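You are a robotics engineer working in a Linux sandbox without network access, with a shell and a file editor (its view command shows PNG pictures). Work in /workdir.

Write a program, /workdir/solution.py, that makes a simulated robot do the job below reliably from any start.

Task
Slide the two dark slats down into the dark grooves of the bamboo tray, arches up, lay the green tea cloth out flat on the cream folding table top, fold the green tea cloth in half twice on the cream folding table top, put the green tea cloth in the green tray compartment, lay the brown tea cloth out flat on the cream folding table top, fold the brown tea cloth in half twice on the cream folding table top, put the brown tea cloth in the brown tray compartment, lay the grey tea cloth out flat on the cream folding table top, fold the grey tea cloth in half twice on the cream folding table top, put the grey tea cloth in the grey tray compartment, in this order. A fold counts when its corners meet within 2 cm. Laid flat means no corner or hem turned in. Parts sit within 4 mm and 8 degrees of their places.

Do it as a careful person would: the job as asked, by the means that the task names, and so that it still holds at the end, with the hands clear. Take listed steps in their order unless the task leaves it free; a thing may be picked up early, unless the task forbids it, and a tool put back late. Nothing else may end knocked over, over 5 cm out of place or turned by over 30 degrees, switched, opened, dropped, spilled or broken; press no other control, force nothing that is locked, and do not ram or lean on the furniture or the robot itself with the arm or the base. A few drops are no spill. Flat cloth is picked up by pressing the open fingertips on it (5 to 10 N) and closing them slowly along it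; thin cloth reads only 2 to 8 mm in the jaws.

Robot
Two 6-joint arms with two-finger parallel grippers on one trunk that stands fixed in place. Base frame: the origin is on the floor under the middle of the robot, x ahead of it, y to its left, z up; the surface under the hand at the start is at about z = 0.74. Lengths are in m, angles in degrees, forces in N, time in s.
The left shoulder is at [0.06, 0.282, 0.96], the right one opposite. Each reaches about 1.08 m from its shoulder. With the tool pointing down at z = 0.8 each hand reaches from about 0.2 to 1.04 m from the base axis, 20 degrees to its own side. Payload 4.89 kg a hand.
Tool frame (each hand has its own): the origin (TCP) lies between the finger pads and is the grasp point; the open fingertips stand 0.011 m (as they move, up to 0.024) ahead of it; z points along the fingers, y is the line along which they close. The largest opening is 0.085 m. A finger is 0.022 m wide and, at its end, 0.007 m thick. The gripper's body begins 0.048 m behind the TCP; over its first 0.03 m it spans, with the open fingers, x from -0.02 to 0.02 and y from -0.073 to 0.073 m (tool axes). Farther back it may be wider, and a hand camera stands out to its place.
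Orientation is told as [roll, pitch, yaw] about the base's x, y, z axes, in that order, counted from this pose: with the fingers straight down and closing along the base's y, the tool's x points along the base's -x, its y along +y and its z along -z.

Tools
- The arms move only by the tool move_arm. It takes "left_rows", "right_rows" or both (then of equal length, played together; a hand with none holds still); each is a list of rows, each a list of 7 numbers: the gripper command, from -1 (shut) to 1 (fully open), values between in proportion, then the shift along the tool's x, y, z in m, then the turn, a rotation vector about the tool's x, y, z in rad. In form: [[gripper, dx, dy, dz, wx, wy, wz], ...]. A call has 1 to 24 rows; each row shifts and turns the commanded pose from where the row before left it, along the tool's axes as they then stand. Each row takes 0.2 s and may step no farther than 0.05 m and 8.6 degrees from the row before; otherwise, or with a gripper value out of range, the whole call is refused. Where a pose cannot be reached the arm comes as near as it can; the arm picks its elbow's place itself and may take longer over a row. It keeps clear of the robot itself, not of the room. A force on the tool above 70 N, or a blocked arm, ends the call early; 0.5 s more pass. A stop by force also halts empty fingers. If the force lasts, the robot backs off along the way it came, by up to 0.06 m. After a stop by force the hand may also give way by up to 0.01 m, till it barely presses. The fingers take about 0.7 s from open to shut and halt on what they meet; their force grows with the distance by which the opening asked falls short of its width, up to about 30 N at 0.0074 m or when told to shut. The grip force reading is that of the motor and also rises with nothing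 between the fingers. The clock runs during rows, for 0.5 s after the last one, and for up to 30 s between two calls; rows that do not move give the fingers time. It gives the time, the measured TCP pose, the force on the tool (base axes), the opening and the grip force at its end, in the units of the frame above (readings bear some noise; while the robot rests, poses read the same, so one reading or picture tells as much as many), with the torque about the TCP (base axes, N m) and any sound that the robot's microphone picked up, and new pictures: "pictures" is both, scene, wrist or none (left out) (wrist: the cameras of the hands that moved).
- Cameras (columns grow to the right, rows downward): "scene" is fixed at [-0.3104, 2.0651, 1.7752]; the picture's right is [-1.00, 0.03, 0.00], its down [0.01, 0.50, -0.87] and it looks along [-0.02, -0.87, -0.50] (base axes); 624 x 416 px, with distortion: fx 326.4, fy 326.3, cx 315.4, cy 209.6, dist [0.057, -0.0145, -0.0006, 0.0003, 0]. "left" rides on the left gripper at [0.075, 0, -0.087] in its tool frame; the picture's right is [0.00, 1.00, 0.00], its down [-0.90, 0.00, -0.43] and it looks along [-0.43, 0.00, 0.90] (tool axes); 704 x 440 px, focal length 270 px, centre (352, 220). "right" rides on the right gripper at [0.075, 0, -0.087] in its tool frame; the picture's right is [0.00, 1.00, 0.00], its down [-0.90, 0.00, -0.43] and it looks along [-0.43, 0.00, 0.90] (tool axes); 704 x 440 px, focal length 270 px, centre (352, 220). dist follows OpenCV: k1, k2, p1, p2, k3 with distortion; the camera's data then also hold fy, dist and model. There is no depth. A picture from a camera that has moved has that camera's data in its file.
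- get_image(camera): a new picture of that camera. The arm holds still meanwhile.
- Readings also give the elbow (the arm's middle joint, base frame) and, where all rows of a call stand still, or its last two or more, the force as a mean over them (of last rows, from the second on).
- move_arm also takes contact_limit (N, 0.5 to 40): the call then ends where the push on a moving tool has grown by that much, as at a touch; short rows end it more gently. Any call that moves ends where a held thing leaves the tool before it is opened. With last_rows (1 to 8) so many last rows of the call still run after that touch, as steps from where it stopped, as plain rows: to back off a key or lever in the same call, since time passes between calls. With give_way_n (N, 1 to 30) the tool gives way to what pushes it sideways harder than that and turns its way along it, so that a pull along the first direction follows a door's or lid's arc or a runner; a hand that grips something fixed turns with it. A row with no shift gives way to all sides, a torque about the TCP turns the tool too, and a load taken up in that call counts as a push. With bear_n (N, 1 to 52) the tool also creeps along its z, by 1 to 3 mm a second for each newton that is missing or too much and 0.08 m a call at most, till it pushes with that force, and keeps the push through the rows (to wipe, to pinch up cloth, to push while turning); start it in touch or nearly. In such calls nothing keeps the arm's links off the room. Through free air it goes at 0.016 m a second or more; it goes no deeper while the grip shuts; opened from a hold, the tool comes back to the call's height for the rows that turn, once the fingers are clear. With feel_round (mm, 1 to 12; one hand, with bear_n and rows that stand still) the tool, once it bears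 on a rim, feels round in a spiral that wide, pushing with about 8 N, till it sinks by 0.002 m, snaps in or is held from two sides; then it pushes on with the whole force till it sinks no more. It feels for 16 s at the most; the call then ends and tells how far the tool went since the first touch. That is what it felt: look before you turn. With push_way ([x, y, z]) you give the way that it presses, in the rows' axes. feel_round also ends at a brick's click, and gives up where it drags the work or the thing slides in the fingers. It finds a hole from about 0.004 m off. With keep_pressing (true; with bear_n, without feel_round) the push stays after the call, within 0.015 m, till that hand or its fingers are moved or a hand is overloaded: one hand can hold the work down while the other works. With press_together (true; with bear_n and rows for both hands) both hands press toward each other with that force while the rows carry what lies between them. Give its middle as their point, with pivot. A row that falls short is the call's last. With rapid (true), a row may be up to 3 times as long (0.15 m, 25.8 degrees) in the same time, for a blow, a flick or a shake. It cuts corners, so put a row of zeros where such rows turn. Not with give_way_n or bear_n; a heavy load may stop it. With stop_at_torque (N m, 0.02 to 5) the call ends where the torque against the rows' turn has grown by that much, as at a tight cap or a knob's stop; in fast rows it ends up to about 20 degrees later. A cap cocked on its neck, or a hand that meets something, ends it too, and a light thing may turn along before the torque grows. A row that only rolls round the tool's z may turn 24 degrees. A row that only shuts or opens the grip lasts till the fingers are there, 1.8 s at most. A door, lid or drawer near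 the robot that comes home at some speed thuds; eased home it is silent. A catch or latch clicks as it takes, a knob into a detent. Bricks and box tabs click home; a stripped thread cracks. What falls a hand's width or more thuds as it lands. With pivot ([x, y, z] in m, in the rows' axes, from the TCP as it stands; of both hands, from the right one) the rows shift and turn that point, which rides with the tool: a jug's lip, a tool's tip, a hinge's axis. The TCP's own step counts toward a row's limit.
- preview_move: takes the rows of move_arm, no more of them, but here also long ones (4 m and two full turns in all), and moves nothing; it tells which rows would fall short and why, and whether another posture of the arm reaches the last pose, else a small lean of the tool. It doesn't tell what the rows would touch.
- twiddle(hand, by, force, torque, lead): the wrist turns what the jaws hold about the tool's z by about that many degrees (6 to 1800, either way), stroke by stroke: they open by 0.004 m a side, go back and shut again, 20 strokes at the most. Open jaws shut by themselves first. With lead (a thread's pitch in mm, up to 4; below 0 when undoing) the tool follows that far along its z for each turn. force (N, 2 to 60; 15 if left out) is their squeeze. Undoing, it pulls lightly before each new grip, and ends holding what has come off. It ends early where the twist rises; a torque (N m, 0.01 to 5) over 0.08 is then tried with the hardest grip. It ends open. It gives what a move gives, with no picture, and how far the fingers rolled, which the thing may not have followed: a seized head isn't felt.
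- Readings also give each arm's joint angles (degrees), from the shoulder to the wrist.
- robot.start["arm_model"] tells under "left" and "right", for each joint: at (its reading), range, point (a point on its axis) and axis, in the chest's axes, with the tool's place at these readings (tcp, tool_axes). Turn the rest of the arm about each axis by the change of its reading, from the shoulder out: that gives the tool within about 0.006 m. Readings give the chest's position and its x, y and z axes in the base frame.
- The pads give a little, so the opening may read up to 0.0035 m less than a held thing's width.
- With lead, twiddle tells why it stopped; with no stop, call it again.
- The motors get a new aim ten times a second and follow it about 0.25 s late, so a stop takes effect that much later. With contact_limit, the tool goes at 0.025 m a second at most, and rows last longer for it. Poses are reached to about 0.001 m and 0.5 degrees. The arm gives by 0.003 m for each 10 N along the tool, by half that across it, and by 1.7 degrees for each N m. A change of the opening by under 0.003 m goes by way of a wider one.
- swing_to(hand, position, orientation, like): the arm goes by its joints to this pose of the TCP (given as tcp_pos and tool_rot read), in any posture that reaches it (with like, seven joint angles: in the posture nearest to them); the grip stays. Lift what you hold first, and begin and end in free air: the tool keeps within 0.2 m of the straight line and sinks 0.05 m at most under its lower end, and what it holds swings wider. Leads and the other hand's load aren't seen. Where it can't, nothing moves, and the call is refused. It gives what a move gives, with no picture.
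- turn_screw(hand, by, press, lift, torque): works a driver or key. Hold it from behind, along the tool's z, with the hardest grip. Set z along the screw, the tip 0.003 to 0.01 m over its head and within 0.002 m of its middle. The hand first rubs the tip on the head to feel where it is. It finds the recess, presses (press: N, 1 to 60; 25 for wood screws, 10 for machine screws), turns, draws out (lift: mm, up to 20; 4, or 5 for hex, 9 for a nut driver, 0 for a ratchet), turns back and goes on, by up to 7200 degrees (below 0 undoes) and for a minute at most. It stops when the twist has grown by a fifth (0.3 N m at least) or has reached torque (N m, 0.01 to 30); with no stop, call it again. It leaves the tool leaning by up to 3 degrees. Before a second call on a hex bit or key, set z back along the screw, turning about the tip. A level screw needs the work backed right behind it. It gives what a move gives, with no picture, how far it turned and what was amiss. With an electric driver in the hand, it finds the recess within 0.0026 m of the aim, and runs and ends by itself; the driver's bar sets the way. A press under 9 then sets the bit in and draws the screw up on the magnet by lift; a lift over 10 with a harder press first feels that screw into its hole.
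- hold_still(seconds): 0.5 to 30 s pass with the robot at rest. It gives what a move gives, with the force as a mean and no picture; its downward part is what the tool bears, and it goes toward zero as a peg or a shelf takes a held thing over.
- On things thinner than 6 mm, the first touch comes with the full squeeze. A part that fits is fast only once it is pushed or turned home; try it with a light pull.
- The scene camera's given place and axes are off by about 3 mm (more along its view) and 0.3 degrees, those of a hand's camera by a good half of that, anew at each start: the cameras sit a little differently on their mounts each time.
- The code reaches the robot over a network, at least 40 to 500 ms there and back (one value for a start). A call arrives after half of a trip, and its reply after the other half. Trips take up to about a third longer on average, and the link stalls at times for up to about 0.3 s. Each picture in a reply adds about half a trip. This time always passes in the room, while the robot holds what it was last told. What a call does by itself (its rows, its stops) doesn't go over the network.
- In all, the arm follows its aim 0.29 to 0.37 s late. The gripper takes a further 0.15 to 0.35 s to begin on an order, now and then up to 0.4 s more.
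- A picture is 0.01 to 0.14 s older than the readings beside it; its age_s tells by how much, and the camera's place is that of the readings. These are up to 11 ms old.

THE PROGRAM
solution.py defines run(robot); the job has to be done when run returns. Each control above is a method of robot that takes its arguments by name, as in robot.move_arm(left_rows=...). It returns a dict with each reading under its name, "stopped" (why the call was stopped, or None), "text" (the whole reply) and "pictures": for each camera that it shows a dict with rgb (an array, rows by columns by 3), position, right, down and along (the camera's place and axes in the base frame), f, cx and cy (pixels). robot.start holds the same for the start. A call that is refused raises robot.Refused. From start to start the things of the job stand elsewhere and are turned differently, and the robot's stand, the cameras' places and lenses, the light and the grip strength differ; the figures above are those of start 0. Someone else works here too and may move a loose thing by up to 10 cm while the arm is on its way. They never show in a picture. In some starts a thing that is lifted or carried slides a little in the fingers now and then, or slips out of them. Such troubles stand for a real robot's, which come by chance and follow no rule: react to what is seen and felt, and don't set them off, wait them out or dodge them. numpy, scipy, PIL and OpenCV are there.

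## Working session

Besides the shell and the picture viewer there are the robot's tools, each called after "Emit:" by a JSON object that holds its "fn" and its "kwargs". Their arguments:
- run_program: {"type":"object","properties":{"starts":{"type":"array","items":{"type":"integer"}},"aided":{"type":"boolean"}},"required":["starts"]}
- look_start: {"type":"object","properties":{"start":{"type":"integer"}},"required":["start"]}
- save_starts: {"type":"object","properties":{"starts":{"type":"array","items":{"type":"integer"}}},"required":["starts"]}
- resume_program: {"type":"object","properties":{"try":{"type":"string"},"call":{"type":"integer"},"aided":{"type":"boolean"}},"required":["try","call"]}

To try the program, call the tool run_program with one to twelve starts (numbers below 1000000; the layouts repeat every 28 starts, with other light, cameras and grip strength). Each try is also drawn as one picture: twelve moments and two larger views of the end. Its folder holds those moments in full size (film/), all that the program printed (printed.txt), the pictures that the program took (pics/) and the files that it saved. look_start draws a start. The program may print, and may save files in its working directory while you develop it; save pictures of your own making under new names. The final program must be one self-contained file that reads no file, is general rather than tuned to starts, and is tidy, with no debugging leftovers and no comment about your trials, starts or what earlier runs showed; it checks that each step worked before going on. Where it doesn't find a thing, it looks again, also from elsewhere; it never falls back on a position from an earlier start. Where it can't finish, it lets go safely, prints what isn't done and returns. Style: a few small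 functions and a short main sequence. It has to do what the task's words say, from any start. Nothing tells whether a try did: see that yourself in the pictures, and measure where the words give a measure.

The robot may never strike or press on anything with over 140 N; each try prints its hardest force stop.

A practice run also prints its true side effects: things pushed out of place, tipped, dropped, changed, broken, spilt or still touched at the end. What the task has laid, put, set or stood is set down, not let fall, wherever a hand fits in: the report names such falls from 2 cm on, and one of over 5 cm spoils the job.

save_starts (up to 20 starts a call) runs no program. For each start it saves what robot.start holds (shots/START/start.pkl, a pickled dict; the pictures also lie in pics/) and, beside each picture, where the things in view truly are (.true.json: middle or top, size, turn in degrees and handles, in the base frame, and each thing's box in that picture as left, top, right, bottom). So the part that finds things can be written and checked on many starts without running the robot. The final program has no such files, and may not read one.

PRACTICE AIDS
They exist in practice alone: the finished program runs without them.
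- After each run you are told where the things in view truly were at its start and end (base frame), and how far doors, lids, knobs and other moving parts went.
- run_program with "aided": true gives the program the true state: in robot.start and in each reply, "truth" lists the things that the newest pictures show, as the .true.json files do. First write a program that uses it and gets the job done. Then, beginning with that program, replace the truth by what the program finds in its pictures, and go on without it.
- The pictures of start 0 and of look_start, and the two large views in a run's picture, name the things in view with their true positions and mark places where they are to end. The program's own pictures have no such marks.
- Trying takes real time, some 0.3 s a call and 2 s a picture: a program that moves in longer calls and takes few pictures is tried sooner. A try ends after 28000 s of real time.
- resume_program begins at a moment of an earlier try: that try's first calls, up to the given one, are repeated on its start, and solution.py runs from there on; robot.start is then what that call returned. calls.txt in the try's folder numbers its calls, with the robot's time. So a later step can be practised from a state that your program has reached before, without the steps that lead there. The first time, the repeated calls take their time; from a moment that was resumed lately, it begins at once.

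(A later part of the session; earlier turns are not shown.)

```bash
cd /workdir; cat dev/p5_fold.py dev/dbg.py dev/e9.py
```

```text
# ---------------------------------------------------------------- folding

def is_rectangle(cloth, angle, size):
    """Whether the layers lie on each other so that they fill a rectangle of that size."""
    if cloth.outline is None:
        return False
    box = box_round(cloth.outline, angle)
    log('rect?', box.size, box.angle, cloth.area / box.size.prod())  #dbg
    return np.all(np.abs(box.size - size) < 0.022) and cloth.area > 0.8 * box.size.prod()


def fold_first(arms, scene, cloth):
    """Lifts the cloth by its middle line, turns it a quarter round and lays it down with the fold at the basket."""
    spot = scene.spot
    corners = cloth.corners(spot.angle)[1]
    hems = {'right': cloth.arc(corners[0], corners[3]), 'left': cloth.arc(corners[1], corners[2])}
    middles = {hand: hem[np.argmin(np.abs(np.linalg.norm(hem - hem[0], axis=1) - np.linalg.norm(hem - hem[-1], axis=1)))]
               for hand, hem in hems.items()}
    along = 0.014 * unit(middles['left'] - middles['right'])
    goals = edge_poses(scene, {'right': middles['right'] + along, 'left': middles['left'] - along})
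    if not goals:
        return False
    draw(cloth.plan.name, cloth, list(goals.values()))  #dbg
    span, way = dist(*goals.values()) + 0.003, -spot.axes[0]
    ends = {hand: pose(spot.place(0.005 - SIDE / 2, side * span / 2), 0.002, spot.angle + yaw)
            for hand, side, yaw in (('right', -1, 90), ('left', 1, -90))}
    if (len(pinch(arms, goals)) == 2 and swing(arms, {hand: lay_path(end, way, 0.11)[0] for hand, end in ends.items()}, 0.13)
            and not snap(arms)  #dbg
            and lay(arms, ends, way, 0.11)):
        let_go(arms, ends)
        return True
    put_down(arms, scene)
    return False


def fold_second(arms, scene, cloth):
    """Lifts the strip by its middle line, with the hands leaning apart, and lays it down towards the front."""
    box = box_round(cloth.outline, scene.spot.angle)
    row = box.place(np.arange(-0.1, 0.1, 0.001), 0)
    row = row[cloth.plan.at(cloth.depth, row) > 0.016]
    goals = {'right': tilted(row[0], box.angle, LEANS[0]), 'left': tilted(row[-1], box.angle - 180, LEANS[1])}
    draw(cloth.plan.name, cloth, list(goals.values()))  #dbg
    way = box.axes[1]
    if (len(pinch(arms, goals, force=10)) == 2 and arms.move({hand: [raised(p, 0.13)] for hand, p in goals.items()}, step=0.03)
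            and not snap(arms)  #dbg
            and lay(arms, {hand: shifted(p, 0.06 * way, 0.003) for hand, p in goals.items()}, way, 0.11)):
        let_go(arms, goals)
        return True
    put_down(arms, scene)
    return False
import os, re, sys, time, pickle
np.set_printoptions(precision=3, suppress=True, linewidth=200)
_LOG = [None, 0]
def START(): return int(re.search(r'start(\d+)', os.getcwd()).group(1))
def log(*a):
    if _LOG[0] is None: _LOG[0] = open('log.txt', 'w', buffering=1)
    print(*[round(float(x), 3) if isinstance(x, (float, np.floating)) else x for x in a], file=_LOG[0])
def log_call(s, paths, rows, t0, s0):
    s.calls += 1
    m = f"  #{s.calls} t{s.reply['time_s']:.0f} n{len(list(rows.values())[0])} {s.reply['time_s']-s0:.1f}/{time.time()-t0:.0f}s"
    for h in paths:
        w = s.where(h); e = np.round((w[:3] - s.aim[h][:3]) * 1000).astype(int)
        m += f" {h[0].upper()} {w[0]:.3f} {w[1]:.3f} h{w[2]-TABLE_Z:.3f} y{w[3]:.0f} l{np.hypot(*w[4:]):.0f}" + (f" e{e}" if abs(e).max() > 2 else '') + f" w{s.width(h)*1000:.1f}"
        if np.linalg.norm(s.force(h)) > 2: m += f" F{s.force(h)}"
    n = len(next(iter(paths.values())))
    room = min(room_between({h: paths[h][k] if h in paths else s.aim[h] for h in SHOULDER}, 0.04) for k in range(n))
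    if room < 0.0: m += f' ROOM {room:.3f}'
    if s.reply['stopped']: m += ' STOP ' + s.reply['stopped'][11:100]
    log(m)
def keep(tag, **data):
    _LOG[1] += 1
    for v in data.values():
        if isinstance(v, dict) and 'rgb' in v: pass
    pickle.dump(data, open(f'k{_LOG[1]:03d}_{tag}.pkl', 'wb'))
    return f'k{_LOG[1]:03d}_{tag}'
def draw(name, cloth, marks=(), corners=()):
    pl = cloth.plan; im = pl.rgb * (205 / np.percentile(pl.rgb[pl.seen], 88)); im[~pl.seen] *= 0.6
    im = np.ascontiguousarray(np.clip(im, 0, 255).astype(np.uint8)[..., ::-1])
    P = lambda xy: tuple(int(v) for v in np.round((np.array(xy)[:2] - pl.origin) / pl.cell))
    if cloth.outline is not None:
        for p in cloth.outline[::4]: im[P(p)[1], P(p)[0]] = (0, 255, 255)
    for c in corners:
        col = (0, 0, 255) if c.score > 0.45 else (255, 0, 0)
        cv2.putText(im, f'{min(c.score,.99):.2f}'[1:], P(c.xy + 0.022 * unit(c.xy - cloth.outline.mean(0)) + [-0.014, 0.005]), 0, 0.55, col, 2)
    for m in marks:
        if len(m) == 6:
            c = m[:2] - 0.011 * unit(m[4:]) * min(1, np.hypot(*m[4:]) / 10)
            for sg in (1, -1): q = c + sg * (PINCH / 2 + 0.0035) * heading(m[3] + 90); cv2.line(im, P(q - 0.011 * heading(m[3])), P(q + 0.011 * heading(m[3])), (255, 0, 255), 2)
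        else: cv2.circle(im, P(m), 4, (255, 0, 255), 2)
    cv2.imwrite(name + '.jpg', im)
def truth(reply, name): return [x for x in reply['truth'] if x['name'] == name]
STYLE = 1
def next_style():
    global STYLE
    STYLE = (STYLE + 1) % 3
EASY = 1e9
SHAKE = None
SNAP = True
def snap(arms):
    if SNAP:
        for h in SHOULDER: arms.picture(h)
CAP = 1e9
class Cap(Exception): pass
def check_time(arms):
    if arms.reply['time_s'] > CAP: raise Cap()


class Scene:
    def __init__(s, st):
        t = truth(st, 'cream folding table top')[0]; s.table = Box(t['top'], 45, t['size'])
        t = truth(st, 'bamboo tray')[0]; s.tray = Box(t['centre'], 45 + wrap(t['yaw'] - 45, 90), (0.182, 0.502))
        s.heaps = {c: np.array(truth(st, c + ' tea cloth')[0]['centre'][:2]) for c in ('green', 'brown', 'grey')}
        s.goal = {c: np.array(truth(st, c + ' tray compartment')[0]['top'][:2]) for c in s.heaps}

VARIANTS = {'top35': (0.006, 0.035, 8, 0), 'out35': (-0.008, 0.035, 7, 4), 'top25': (0.004, 0.025, 10, 0), 'out45': (-0.012, 0.045, 6, 4)}

def pick_quarter(A, sc, c, name):
    inset, gap, force, side = VARIANTS[name]
    B = box_round(c.outline, 45)
    row = B.place(0, np.arange(0.1, -0.1, -0.001)); edge = row[c.plan.at(c.depth, row) > 0.0005][0]
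    g = table_pose(sc, 'right', edge - (inset + gap / 2 + 0.0035) * B.axes[1], B.angle)
    if g is None: raise Cap()
    g[4:] -= side * B.axes[1]; g[2] += 0.003
    draw(c.plan.name, c, [g]); log('VARIANT', name)
    A.travel({'left': viewpoint('left', B.centre + 0.17 * B.axes[0], 0.2, -135, 20)})
    ok = pinch(A, {'right': g}, None, gap, force)
    A.picture('left')
    if ok: A.move({'right': [raised(g, 0.13)]}, step=0.03); A.picture('left'); log('lifted', A.width('right') * 1000)
    return g, B



LEANS = (27, 0)
TRIALS = [(0, .035, 7, .016), (0, .035, 11, .016), (20, .035, 7, .016), (0, .05, 10, .016), (0, .035, 10, .005), (0, .035, 4, .016), (0, .035, 18, .016), (20, .035, 13, .016)]
def strips(A, sc, c, n):
    for k in range(6):
        tilt, gap, force, inset = V = TRIALS[(n * 6 + k) % 8]
        if k == 3: c = look_at_cloth(A, sc, sc.spot.place(-0.05, 0), 0.38)
        box = box_round(c.outline, 45)
        row = box.place(np.arange(-0.1, 0.1, 0.001), (0.06, -0.06, 0)[k % 3]); row = row[c.plan.at(c.depth, row) > inset]
        if not len(row): continue
        g = tilted(row[-1], box.angle - 180, tilt)
        pinch(A, {'left': g}, None, gap, force)
        A.move({'left': [raised(g, 0.05)]}); log('TRIAL', keep('trial', pic=A.picture('left')), V, A.width('left') * 1000)
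        A.move({'left': [raised(g, 0.004)]}, step=0.025)
        gaps = np.r_[0, 0, np.linspace(0, gap + 0.004, 6)[1:], [gap + 0.004] * 2]
        press(A, gaps, {'left': np.zeros((len(gaps), 2))}, force * 0.7)
    return look_at_cloth(A, sc, sc.spot.place(-0.05, 0), 0.38)


def run(robot):
    global CAP, EASY, LEANS
    A = Arms(robot); sc = Scene(robot.start); st = START()
    n = ORDER.index(st); CAP = 400; EASY = 250
    LEANS = ((27, 0), (20, 8))[n % 2]
    log(LEANS, time.ctime())
    A.travel({'right': pose((0.6, -0.2), 0.2, 45)})
    sc.basket = find_basket(A, sc, sc.heaps['brown'])
    make_room(A, sc)
    try:
        for k in range(3):
            sc.colour = colour = ('green', 'brown', 'grey')[(n // 2 + k) % 3]
            check_time(A); fetch(A, sc, colour); tried = k > 0 or n % 3 == 0
            while True:
                check_time(A)
                c = flatten(A, sc)
                if c is None: return
                log('FLAT', A.reply['time_s'])
                if not fold_first(A, sc, c): continue
                c = look_at_cloth(A, sc, sc.spot.place(-0.05, 0), 0.38)
                if not is_rectangle(c, 45, (0.1225, 0.245)) and A.reply['time_s'] < 200: continue
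                log('HALF', A.reply['time_s'])
                if not tried: c = strips(A, sc, c, n); tried = True
                if not fold_second(A, sc, c): continue
                c = look_at_cloth(A, sc, sc.spot.place(-0.05, 0), 0.28)
                if is_rectangle(c, 45, (0.1225, 0.1225)) or c.area < 0.33 * SIDE ** 2: break
            log('QUARTER', A.reply['time_s'])
            for j in range(3):
                g, B = pick_quarter(A, sc, c, list(VARIANTS)[(n + j + k) % 4])
                if j < 2 and A.reply['time_s'] < CAP - 20:
                    lay(A, {'right': shifted(g, [0, 0], 0.002)}, B.axes[1], 0.11); let_go(A, ['right'], 0.022)
                    c = look_at_cloth(A, sc, sc.spot.place(-0.05, 0), 0.28); is_rectangle(c, 45, (0.12, 0.12))
                    continue
                way = sc.tray.axes[0]; end = pose(sc.goal[colour] + 0.042 * way, 0.011, sc.tray.angle - 90)
                A.move({'right': [raised(A.aim['right'], 0.05), raised(lay_path(end, way, 0.1)[0], 0.05)]})
                lay(A, {'right': end}, way, 0.1); let_go(A, ['right'], 0.022)
                look(A, 'right', sc.goal[colour], 0.26, 45, 0.15, 0.012); log('PLACED', A.reply['time_s'])
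                break
    except (Cap, Trouble) as e:
        log('END', repr(e))
    log(time.ctime())
ORDER = [0, 3, 5, 7, 8, 10, 11, 13, 14, 18, 21, 26]
```

View /workdir/start0/pics/000_scene.png

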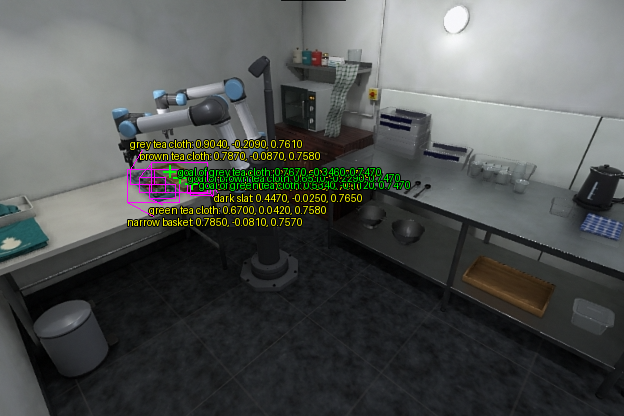

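```bash
cd /workdir; cat seq.py zoom.py brief.py off.py fake.py faketest.py build.sh sub.py; ls runs | tr '\n' ' '; ls runs/013_start0
```

```text
"""seq.py run width starts... : the drawn cloth looks of runs, one row each"""
import sys,glob
from PIL import Image,ImageDraw
run,w=sys.argv[1],int(sys.argv[2]); rows=[]; cols=2000//w
for s in sys.argv[3:]:
    s,_,r=s.partition(':'); lo,hi=map(int,r.split('-')) if r else (0,999)
    fs=[f for f in sorted(glob.glob(f'runs/{run}_start{s}/k*.jpg')) if lo<=int(f.split('/k')[1][:3])<=hi]
    rows+=[fs[i:i+cols] for i in range(0,len(fs),cols)]
W=Image.new('RGB',(w*max(map(len,rows)),w*len(rows)))
for j,fs in enumerate(rows):
    for i,f in enumerate(fs):
        im=Image.open(f); n=im.size[0]; im=im.crop((int(n*.1),int(n*.1),int(n*.87),int(n*.87))).resize((w,w),Image.LANCZOS); ImageDraw.Draw(im).text((2,2),f.split('start')[1][:-9],fill=(255,255,0)); W.paste(im,(i*w,j*w))
W.save('v/a.jpg',quality=88)
#!/usr/bin/env python3
# zoom.py out cols half px run_start/kNNN ... : table-aligned close maps
import os,sys,glob,pickle,numpy as np,cv2
sys.path.insert(0,'/workdir')
def project(pic, points):
    rel = points - pic['position']; depth = np.maximum(rel @ pic['along'], 1e-3)
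    return np.stack([pic['cx'] + pic['f'] * (rel @ pic['right']) / depth, pic['cy'] + pic['f'] * (rel @ pic['down']) / depth], -1) - 0.5
out,cols,half,n=sys.argv[1],int(sys.argv[2]),float(sys.argv[3]),int(sys.argv[4]); ims=[]
for f in sys.argv[5:]:
  for g0 in sorted(glob.glob(f'runs/{f}*.pkl')):
    d=pickle.load(open(g0,'rb')); pic=d['pic']; ax=np.array([[1,1],[-1,1]])/2**.5
    g=np.stack(np.meshgrid(np.linspace(-half,half,n),np.linspace(half,-half,n)),-1)
    c0=np.array(d['xy'] if 'xy' in d else d['args'][0])[:2]
    if os.path.exists(g0[:-4]+'.scene'):
        import off; cl=off.load(g0)[0]
        if cl.outline is not None: c0=off.S.box_round(cl.outline,45).centre
    xy=c0+g@ax
    im=cv2.remap(pic['rgb'],project(pic,np.dstack([xy,np.full(xy.shape[:2],0.742+d.get('h',0))])).astype(np.float32),None,cv2.INTER_CUBIC)[...,::-1].astype(float)
    im=np.clip(im*215/np.percentile(im,90),0,255).astype(np.uint8).copy()
    for k in np.arange(0,n,0.02*n/2/half): cv2.line(im,(int(k),n-7),(int(k),n),(0,0,255))
    cv2.putText(im,g0[5:-4].replace('_start',' s'),(3,14),0,0.5,(0,255,255),1); ims.append(im)
while len(ims)%cols: ims.append(ims[0]*0)
cv2.imwrite(out,np.vstack([np.hstack(ims[i:i+cols]) for i in range(0,len(ims),cols)]))
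import sys,re
run=sys.argv[1]
for s in sys.argv[2:]:
    out=[]
    for l in open(f'runs/{run}_start{s}/log.txt'):
        l=l.strip()
        if not l or l[0]=='#' or l.startswith(('flat?','basket','heap','sense','Mon','Tue')): continue
        m=re.match(r'k(\d+)_left area (.*)',l)
        if m: out.append(f'|k{int(m[1])} {float(m[2]):.2f}'); continue
        if l.startswith('pair'):
            t=re.findall(r'\(([\d.]+), (\d+)\)',l); out.append('P'+'/'.join(f'{float(a):.1f}' for a,b in t)+('+' if l.endswith(' 1.0') else '-')); continue
        if l.startswith('pinch'):
            out.append(('r' if l[6]!='0' else '')+'w'+'/'.join(re.findall(r': ([-\d.]+)',l))); continue
        if l.startswith('span'): out.append('s'+l[5:]); continue
        out.append(l)
    print('==',s,' '.join(out))
"""offline helpers"""
import sys,glob,pickle,types,numpy as np,cv2,time,os
sys.path.insert(0,'/workdir')
import solution as S
def mk(d): return S.Box(d['centre'],d['angle'],d['size'])
def plan_of(f):
    d=pickle.load(open(f,'rb')); pic=d['pic']; cov=np.unpackbits(d['cov']).reshape(pic['rgb'].shape[:2])
    p=S.Plan(pic,cov,*d.get('args',(d.get('xy'),0.3))); p.name='/tmp/o/x'; return p,d
def load(f):
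    plan,d=plan_of(f)
    if 'table' not in d: d=pickle.load(open(f[:-4]+'.scene','rb'))
    sc=types.SimpleNamespace(**{k:mk(d[k]) for k in ('table','basket','spot') if k in d})
    free=sc.table.holds(plan.xy,-0.004)&(sc.basket.local(plan.xy)[...,0]>sc.basket.size[0]/2)
    return S.Cloth(plan,free,d.get('colour') or guess(plan,free)),sc
def guess(plan,free):
    m=S.blob((plan.dark>0.55)&free&plan.seen,3,3); h=np.median(plan.hue[m],0)
    return min(('green','brown','grey'),key=lambda c:np.linalg.norm(h-S.TINTS[c]))
def montage(w=250,cols=8,crop=None,out='/workdir/v/a.jpg'):
    from PIL import Image,ImageDraw
    fs=sorted(glob.glob('/tmp/o/*.jpg')); W=Image.new('RGB',(cols*w,(len(fs)+cols-1)//cols*w))
    for i,f in enumerate(fs):
        im=Image.open(f); im=(im.crop(crop) if crop else im).resize((w,w),Image.LANCZOS); ImageDraw.Draw(im).text((2,2),f[7:-4],fill=(255,255,0)); W.paste(im,(i%cols*w,i//cols*w))
    W.save(out,quality=88)
def fresh(): os.makedirs('/tmp/o',exist_ok=True); os.system('rm -f /tmp/o/*')
"""kinematic stand-in for the robot: checks row limits and code paths offline"""
import pickle,json,sys,os,numpy as np
from scipy.spatial.transform import Rotation as Rot
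R0=np.diag([-1.,1,-1])
class Fake:
    class Refused(Exception): pass
    def __init__(s,st,pic=None):
        s.start=pickle.load(open(f'/workdir/shots/{st}/start.pkl','rb')); s.r=dict(s.start); s.pic=pic
        T={}
        for c in ['scene','left','right']:
            for x in json.load(open(f'/workdir/shots/{st}/pics/000_{c}.true.json'))['things']: T[(x['name'],tuple(x.get('centre',x.get('top'))))]=x
        s.start['truth']=list(T.values())
    def move_arm(s,**k):
        r=dict(s.r)
        for h in('left','right'):
            rows=k.get(h+'_rows')
            if not rows: continue
            assert len(rows)<=24
            p=np.array(r[h+'_tcp_pos']); R=Rot.from_euler('xyz',r[h+'_tool_rot'],degrees=True).as_matrix()@R0
            f=3 if k.get('rapid') else 1
            for w in rows:
                assert np.linalg.norm(w[1:4])<=0.05*f and np.degrees(np.linalg.norm(w[4:]))<=8.6*f and abs(w[0])<=1,w
                p=p+R@w[1:4]; R=R@Rot.from_rotvec(w[4:]).as_matrix()
            r[h+'_tcp_pos']=list(p); r[h+'_tool_rot']=list(Rot.from_matrix(R@R0).as_euler('xyz',degrees=True)); r[h+'_width']=max(0.002,(w[0]+1)*0.0425)
            n=len(rows)
        r['time_s']+=0.2*n+0.9; r['stopped']=None; s.r=r; return r
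    def get_image(s,camera):
        import cv2
        p=np.array(s.r[camera+'_tcp_pos']); R=Rot.from_euler('xyz',s.r[camera+'_tool_rot'],degrees=True).as_matrix()@R0
        pic=dict(position=p+R@[0.075,0,-0.087],right=R@[0,1,0],down=R@[-0.903,0,-0.43],along=R@[-0.43,0,0.903],f=270.5,cx=352,cy=220)
        pic['rgb']=s.pic(pic); return {'pictures':{camera:pic}}
import sys; sys.path.insert(0,'/workdir')
import fake, solution as S, numpy as np, cv2, os, re
st=int(re.search(r'start(\d+)',os.getcwd()).group(1))
R=fake.Fake(st); T=R.start['truth']; sc0=S.Scene(R.start)
a=S.bearing(sc0.heaps['green']-sc0.heaps['grey'])-90
W={'basket':S.Box(sc0.heaps['brown'],a,S.BASKET),'cloth':None,'sc':None,'n':0}
h=.1225
SH={'kite':[(-.1,-.12),(-.07,.06),(.09,.1),(.08,-.02)],'tri':[(-h,-h),(-h,h),(h,-h)],'near':[(-h,-h),(-h,h),(.07,h),(h,.07),(h,-h)],'flat':[(-h,-h),(-h,h),(h,h),(h,-h)],
    'half':[(-h,-h),(-h,h),(0,h),(0,-h)],'quarter':[(-h,-.05),(-h,.0725),(0,.0725),(0,-.05)]}
def pic(p):
    im=np.full((440,704,3),160,np.uint8)
    q=lambda B,pts,z:[S.project(p,np.array([[*B.place(*x),z] for x in pts])).astype(np.int32)]
    B=W['basket']; cv2.fillPoly(im,q(B,[(-.0775,-.26),(-.0775,.26),(.0775,.26),(.0775,-.26)],.775),(62,85,112))
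    for v,c in((.17,(42,62,48)),(0,(72,49,41)),(-.17,(74,78,87))): cv2.fillPoly(im,q(B,[(-.06,v-.06),(-.06,v+.06),(.06,v+.06),(.06,v-.06)],.76),c)
    if W['cloth']:
        B=W['sc'].spot; m=cv2.fillPoly(np.zeros((440,704),np.uint8),q(B,SH[W['cloth']],.742),1); c=np.zeros_like(im); c[:]={'green':(42,62,48),'brown':(72,49,41),'grey':(74,78,87)}[W['sc'].colour]
        for v in np.linspace(-.104,.104,5): cv2.fillPoly(c,q(B,[(-.125,v-.002),(-.125,v+.002),(.125,v+.002),(.125,v-.002)],.742),(150,150,150))
        im[m>0]=c[m>0]
    return im
R.pic=pic
def after(name,f):
    g=getattr(S,name)
    def w(*a,**k):
        r=g(*a,**k); W['sc']=a[1]; f(*a); return r
    setattr(S,name,w)
g0=S.slide_basket
def sb(A,sc,goal): W['basket']=goal; g0(A,sc,goal)
S.slide_basket=sb
after('fetch',lambda *a:W.update(cloth='kite'))
after('lift_by_one',lambda *a:W.update(cloth='tri'))
after('lift_by_two',lambda *a:W.update(cloth={'kite':'tri','tri':'near','near':'flat','flat':'flat'}[W['cloth']]))
after('fold_first',lambda *a:W.update(cloth='half')); after('fold_second',lambda *a:W.update(cloth='quarter'))
S.run(R)
#!/bin/bash
# build.sh tail.py : debug build
cat dev/p[0-9]*.py dev/dbg.py "$@" > solution.py && python3 -m py_compile solution.py
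def sub(f,a,b,n=1):
    f='/workdir/dev/'+f; s=open(f).read(); assert s.count(a)>=1,(f,a); open(f,'w').write(s.replace(a,b) if n==0 else s.replace(a,b,n))
def between(f,a,b,new):
    f='/workdir/dev/'+f; s=open(f).read(); i=s.index(a); j=s.index(b,i) if b else len(s); open(f,'w').write(s[:i]+new+s[j:])
003_start0 004_start0 004_start15 004_start6 005_start0 006_start0 006_start1 006_start10 006_start11 006_start2 006_start3 006_start4 006_start5 006_start6 006_start7 006_start8 006_start9 007_start0 007_start1 007_start10 007_start11 007_start2 007_start3 007_start4 007_start5 007_start6 007_start7 007_start8 007_start9 008_start0 009_start0 009_start10 009_start11 009_start13 009_start14 009_start18 009_start21 009_start26 009_start3 009_start5 009_start7 009_start8 010_start0 010_start10 010_start11 010_start13 010_start14 010_start18 010_start21 010_start26 010_start3 010_start5 010_start7 010_start8 011_start5 012_start21 013_start0 013_start10 013_start11 013_start13 013_start14 013_start18 013_start21 013_start26 013_start3 013_start5 013_start7 013_start8 calls.txt
film
film.png
k001_left.pkl
k002_left.pkl
k003_right.pkl
k004_left.jpg
k004_left.pkl
k004_left.scene
k005_left.jpg
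k005_left.pkl
k005_left.scene
k006_left.jpg
k006_left.pkl
k006_left.scene
k007_left.jpg
k007_left.pkl
k007_left.scene
k008_left.jpg
k008_left.pkl
k008_left.scene
k009_left.jpg
k009_left.pkl
k009_left.scene
k010_left.jpg
k010_left.pkl
k010_left.scene
k011_left.jpg
k011_left.pkl
k011_left.scene
k012_left.jpg
k012_left.pkl
k012_left.scene
k013_left.jpg
k013_left.pkl
k013_left.scene
k014_left.jpg
k014_left.pkl
k014_left.scene
k015_left.jpg
k015_left.pkl
k015_left.scene
k016_left.jpg
k016_left.pkl
k016_left.scene
log.txt
pics
printed.txt
solution.py
```

```bash
cd /workdir; python3 seq.py 010 200 0 3 5 7 8 10 11 13; python3 brief.py 010 0 3 5 7 | cut -c1-900
```

```text
== 0 0 0.007 Mon Dec 21 21:02:02 2026 |k4 0.38 P0.0/1.0- w4.6/2.1 style 1 sense -1.0 [-5, -4] s0.229 |k5 0.53 single left 1.0 w2.6 |k6 0.42 P0.1/1.0- w4.9/2.3 style 0 sense -1.0 [-2, 17] s0.253 |k7 0.51 P1.0/0.5+ w3.1/3.4 style 1 sense 1.0 [0, 0] s0.174 |k8 0.55 P1.0/0.5+ w1.9/0.0 rw2.9 style 2 sense 1.0 [-90, -90] s0.171 |k9 0.99 pull |k10 0.99 P1.0/1.0- w2.7/0.1 rw2.0 style 0 sense -1.0 [42, -54] s0.192 |k11 0.98 pull |k12 1.00 FLAT 257.4 w1.7/2.2 |k13 0.51 rect? [0.126 0.263] 44.484 0.884 |k14 0.51 P1.0/1.0- w3.0/3.6 style 1 sense -1.0 [28, -1] s0.216 |k15 0.47 P0.8/1.0- w3.6/6.4 style 2 sense -1.0 [-79, -89] s0.16 |k16 0.97 END Cap()
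== 3 1 0.007 Mon Dec 21 21:01:55 2026 |k4 0.33 single left 1.0 w2.0 |k5 0.40 P0.5/0.3- w3.7/2.9 style 0 sense -1.0 [27, -46] s0.172 |k6 0.49 P0.6/0.0+ w3.0/1.8 style 1 sense 1.0 [-1, -1] s0.182 |k7 0.51 P0.6/0.0+ w2.0/4.2 style 2 sense 1.0 [-89, -89] s0.176 |k8 0.65 P1.0/0.7- w2.5/2.8 style 0 sense -1.0 [71, -53] s0.175 |k9 0.94 pull |k10 0.96 P1.0/0.0- w1.8/2.5 style 1 sense -1.0 [1, 1] s0.201 |k11 0.96 pull |k12 0.97 P1.0/0.4- w2.5/3.9 style 2 sense -1.0 [88, 88] s0.17 |k13 0.40 P0.0/0.4- w4.4/2.1 style 0 sense -1.0 [1, -64] s0.166 |k14 0.67 P0.0/1.0+ w2.3/2.1 style 1 sense 1.0 [1, 1] s0.219 |k15 0.77 END Cap()
== 5 2 0.007 Mon Dec 21 21:00:27 2026 |k4 0.35 single left 1.0 w1.9 |k5 0.41 P0.3/0.2- w2.4/3.4 style 1 sense -1.0 [-7, -7] s0.235 |k6 0.63 P1.0/0.0+ w1.9/2.1 style 2 sense 1.0 [66, -54] s0.162 |k7 0.91 pull |k8 0.95 P1.0/1.0- w2.0/2.1 style 0 sense -1.0 [19, -39] s0.194 |k9 0.90 pull |k10 0.96 P0.9/1.0+ w2.1/0.1 rw2.1 style 1 sense 1.0 [8, -62] s0.206 |k11 0.94 pull |k12 0.96 P1.0/1.0+ w0.0/2.5 rw1.8 style 2 sense 1.0 [-69, 81] s0.174 |k13 0.89 |k14 0.89 P1.0/1.0+ w2.1/3.2 style 0 sense 1.0 [-39, 41] s0.169 |k15 0.92 pull |k16 0.94 P1.0/0.9+ w2.5/2.6 style 1 sense 1.0 [-2, -2] s0.217 |k17 0.89 pull |k18 0.97 END Cap()
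== 7 0 0.007 Mon Dec 21 20:59:19 2026 |k4 0.30 single left 0.735 w2.0 |k5 0.30 single left 1.0 w3.0 |k6 0.39 P0.0/1.0- w2.3/1.6 style 0 sense -1.0 [44, -39] s0.313 |k7 0.50 |k8 0.51 P1.0/0.2+ w2.3/2.4 style 1 sense 1.0 [8, -2] s0.182 |k9 0.65 P0.1/0.3+ w2.0/2.4 style 2 sense 1.0 [58, 88] s0.14 |k10 0.86 single left 0.779 w0.0 rw1.9 |k11 0.39 P0.2/0.3- w2.4/4.5 style 1 sense -1.0 [-2, -2] s0.194 |k12 0.52 single left 1.0 w2.2 |k13 0.24 P0.1/0.3- w3.0/6.6 style 0 sense -1.0 [4, 40] s0.155 |k14 0.30 END Cap()
```

View /workdir/v/a.jpg

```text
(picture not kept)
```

```bash
cd /workdir; ls runs/013_start*/k003*.pkl | head -3; python3 zoom.py v/a.jpg 4 0.13 480 '013_start0/k003' '013_start3/k003' '013_start5/k003' '013_start7/k003' '013_start8/k003' '013_start10/k003' '013_start11/k003' '013_start13/k003'
```

```text
runs/013_start0/k003_right.pkl
runs/013_start10/k003_right.pkl
runs/013_start11/k003_right.pkl
```

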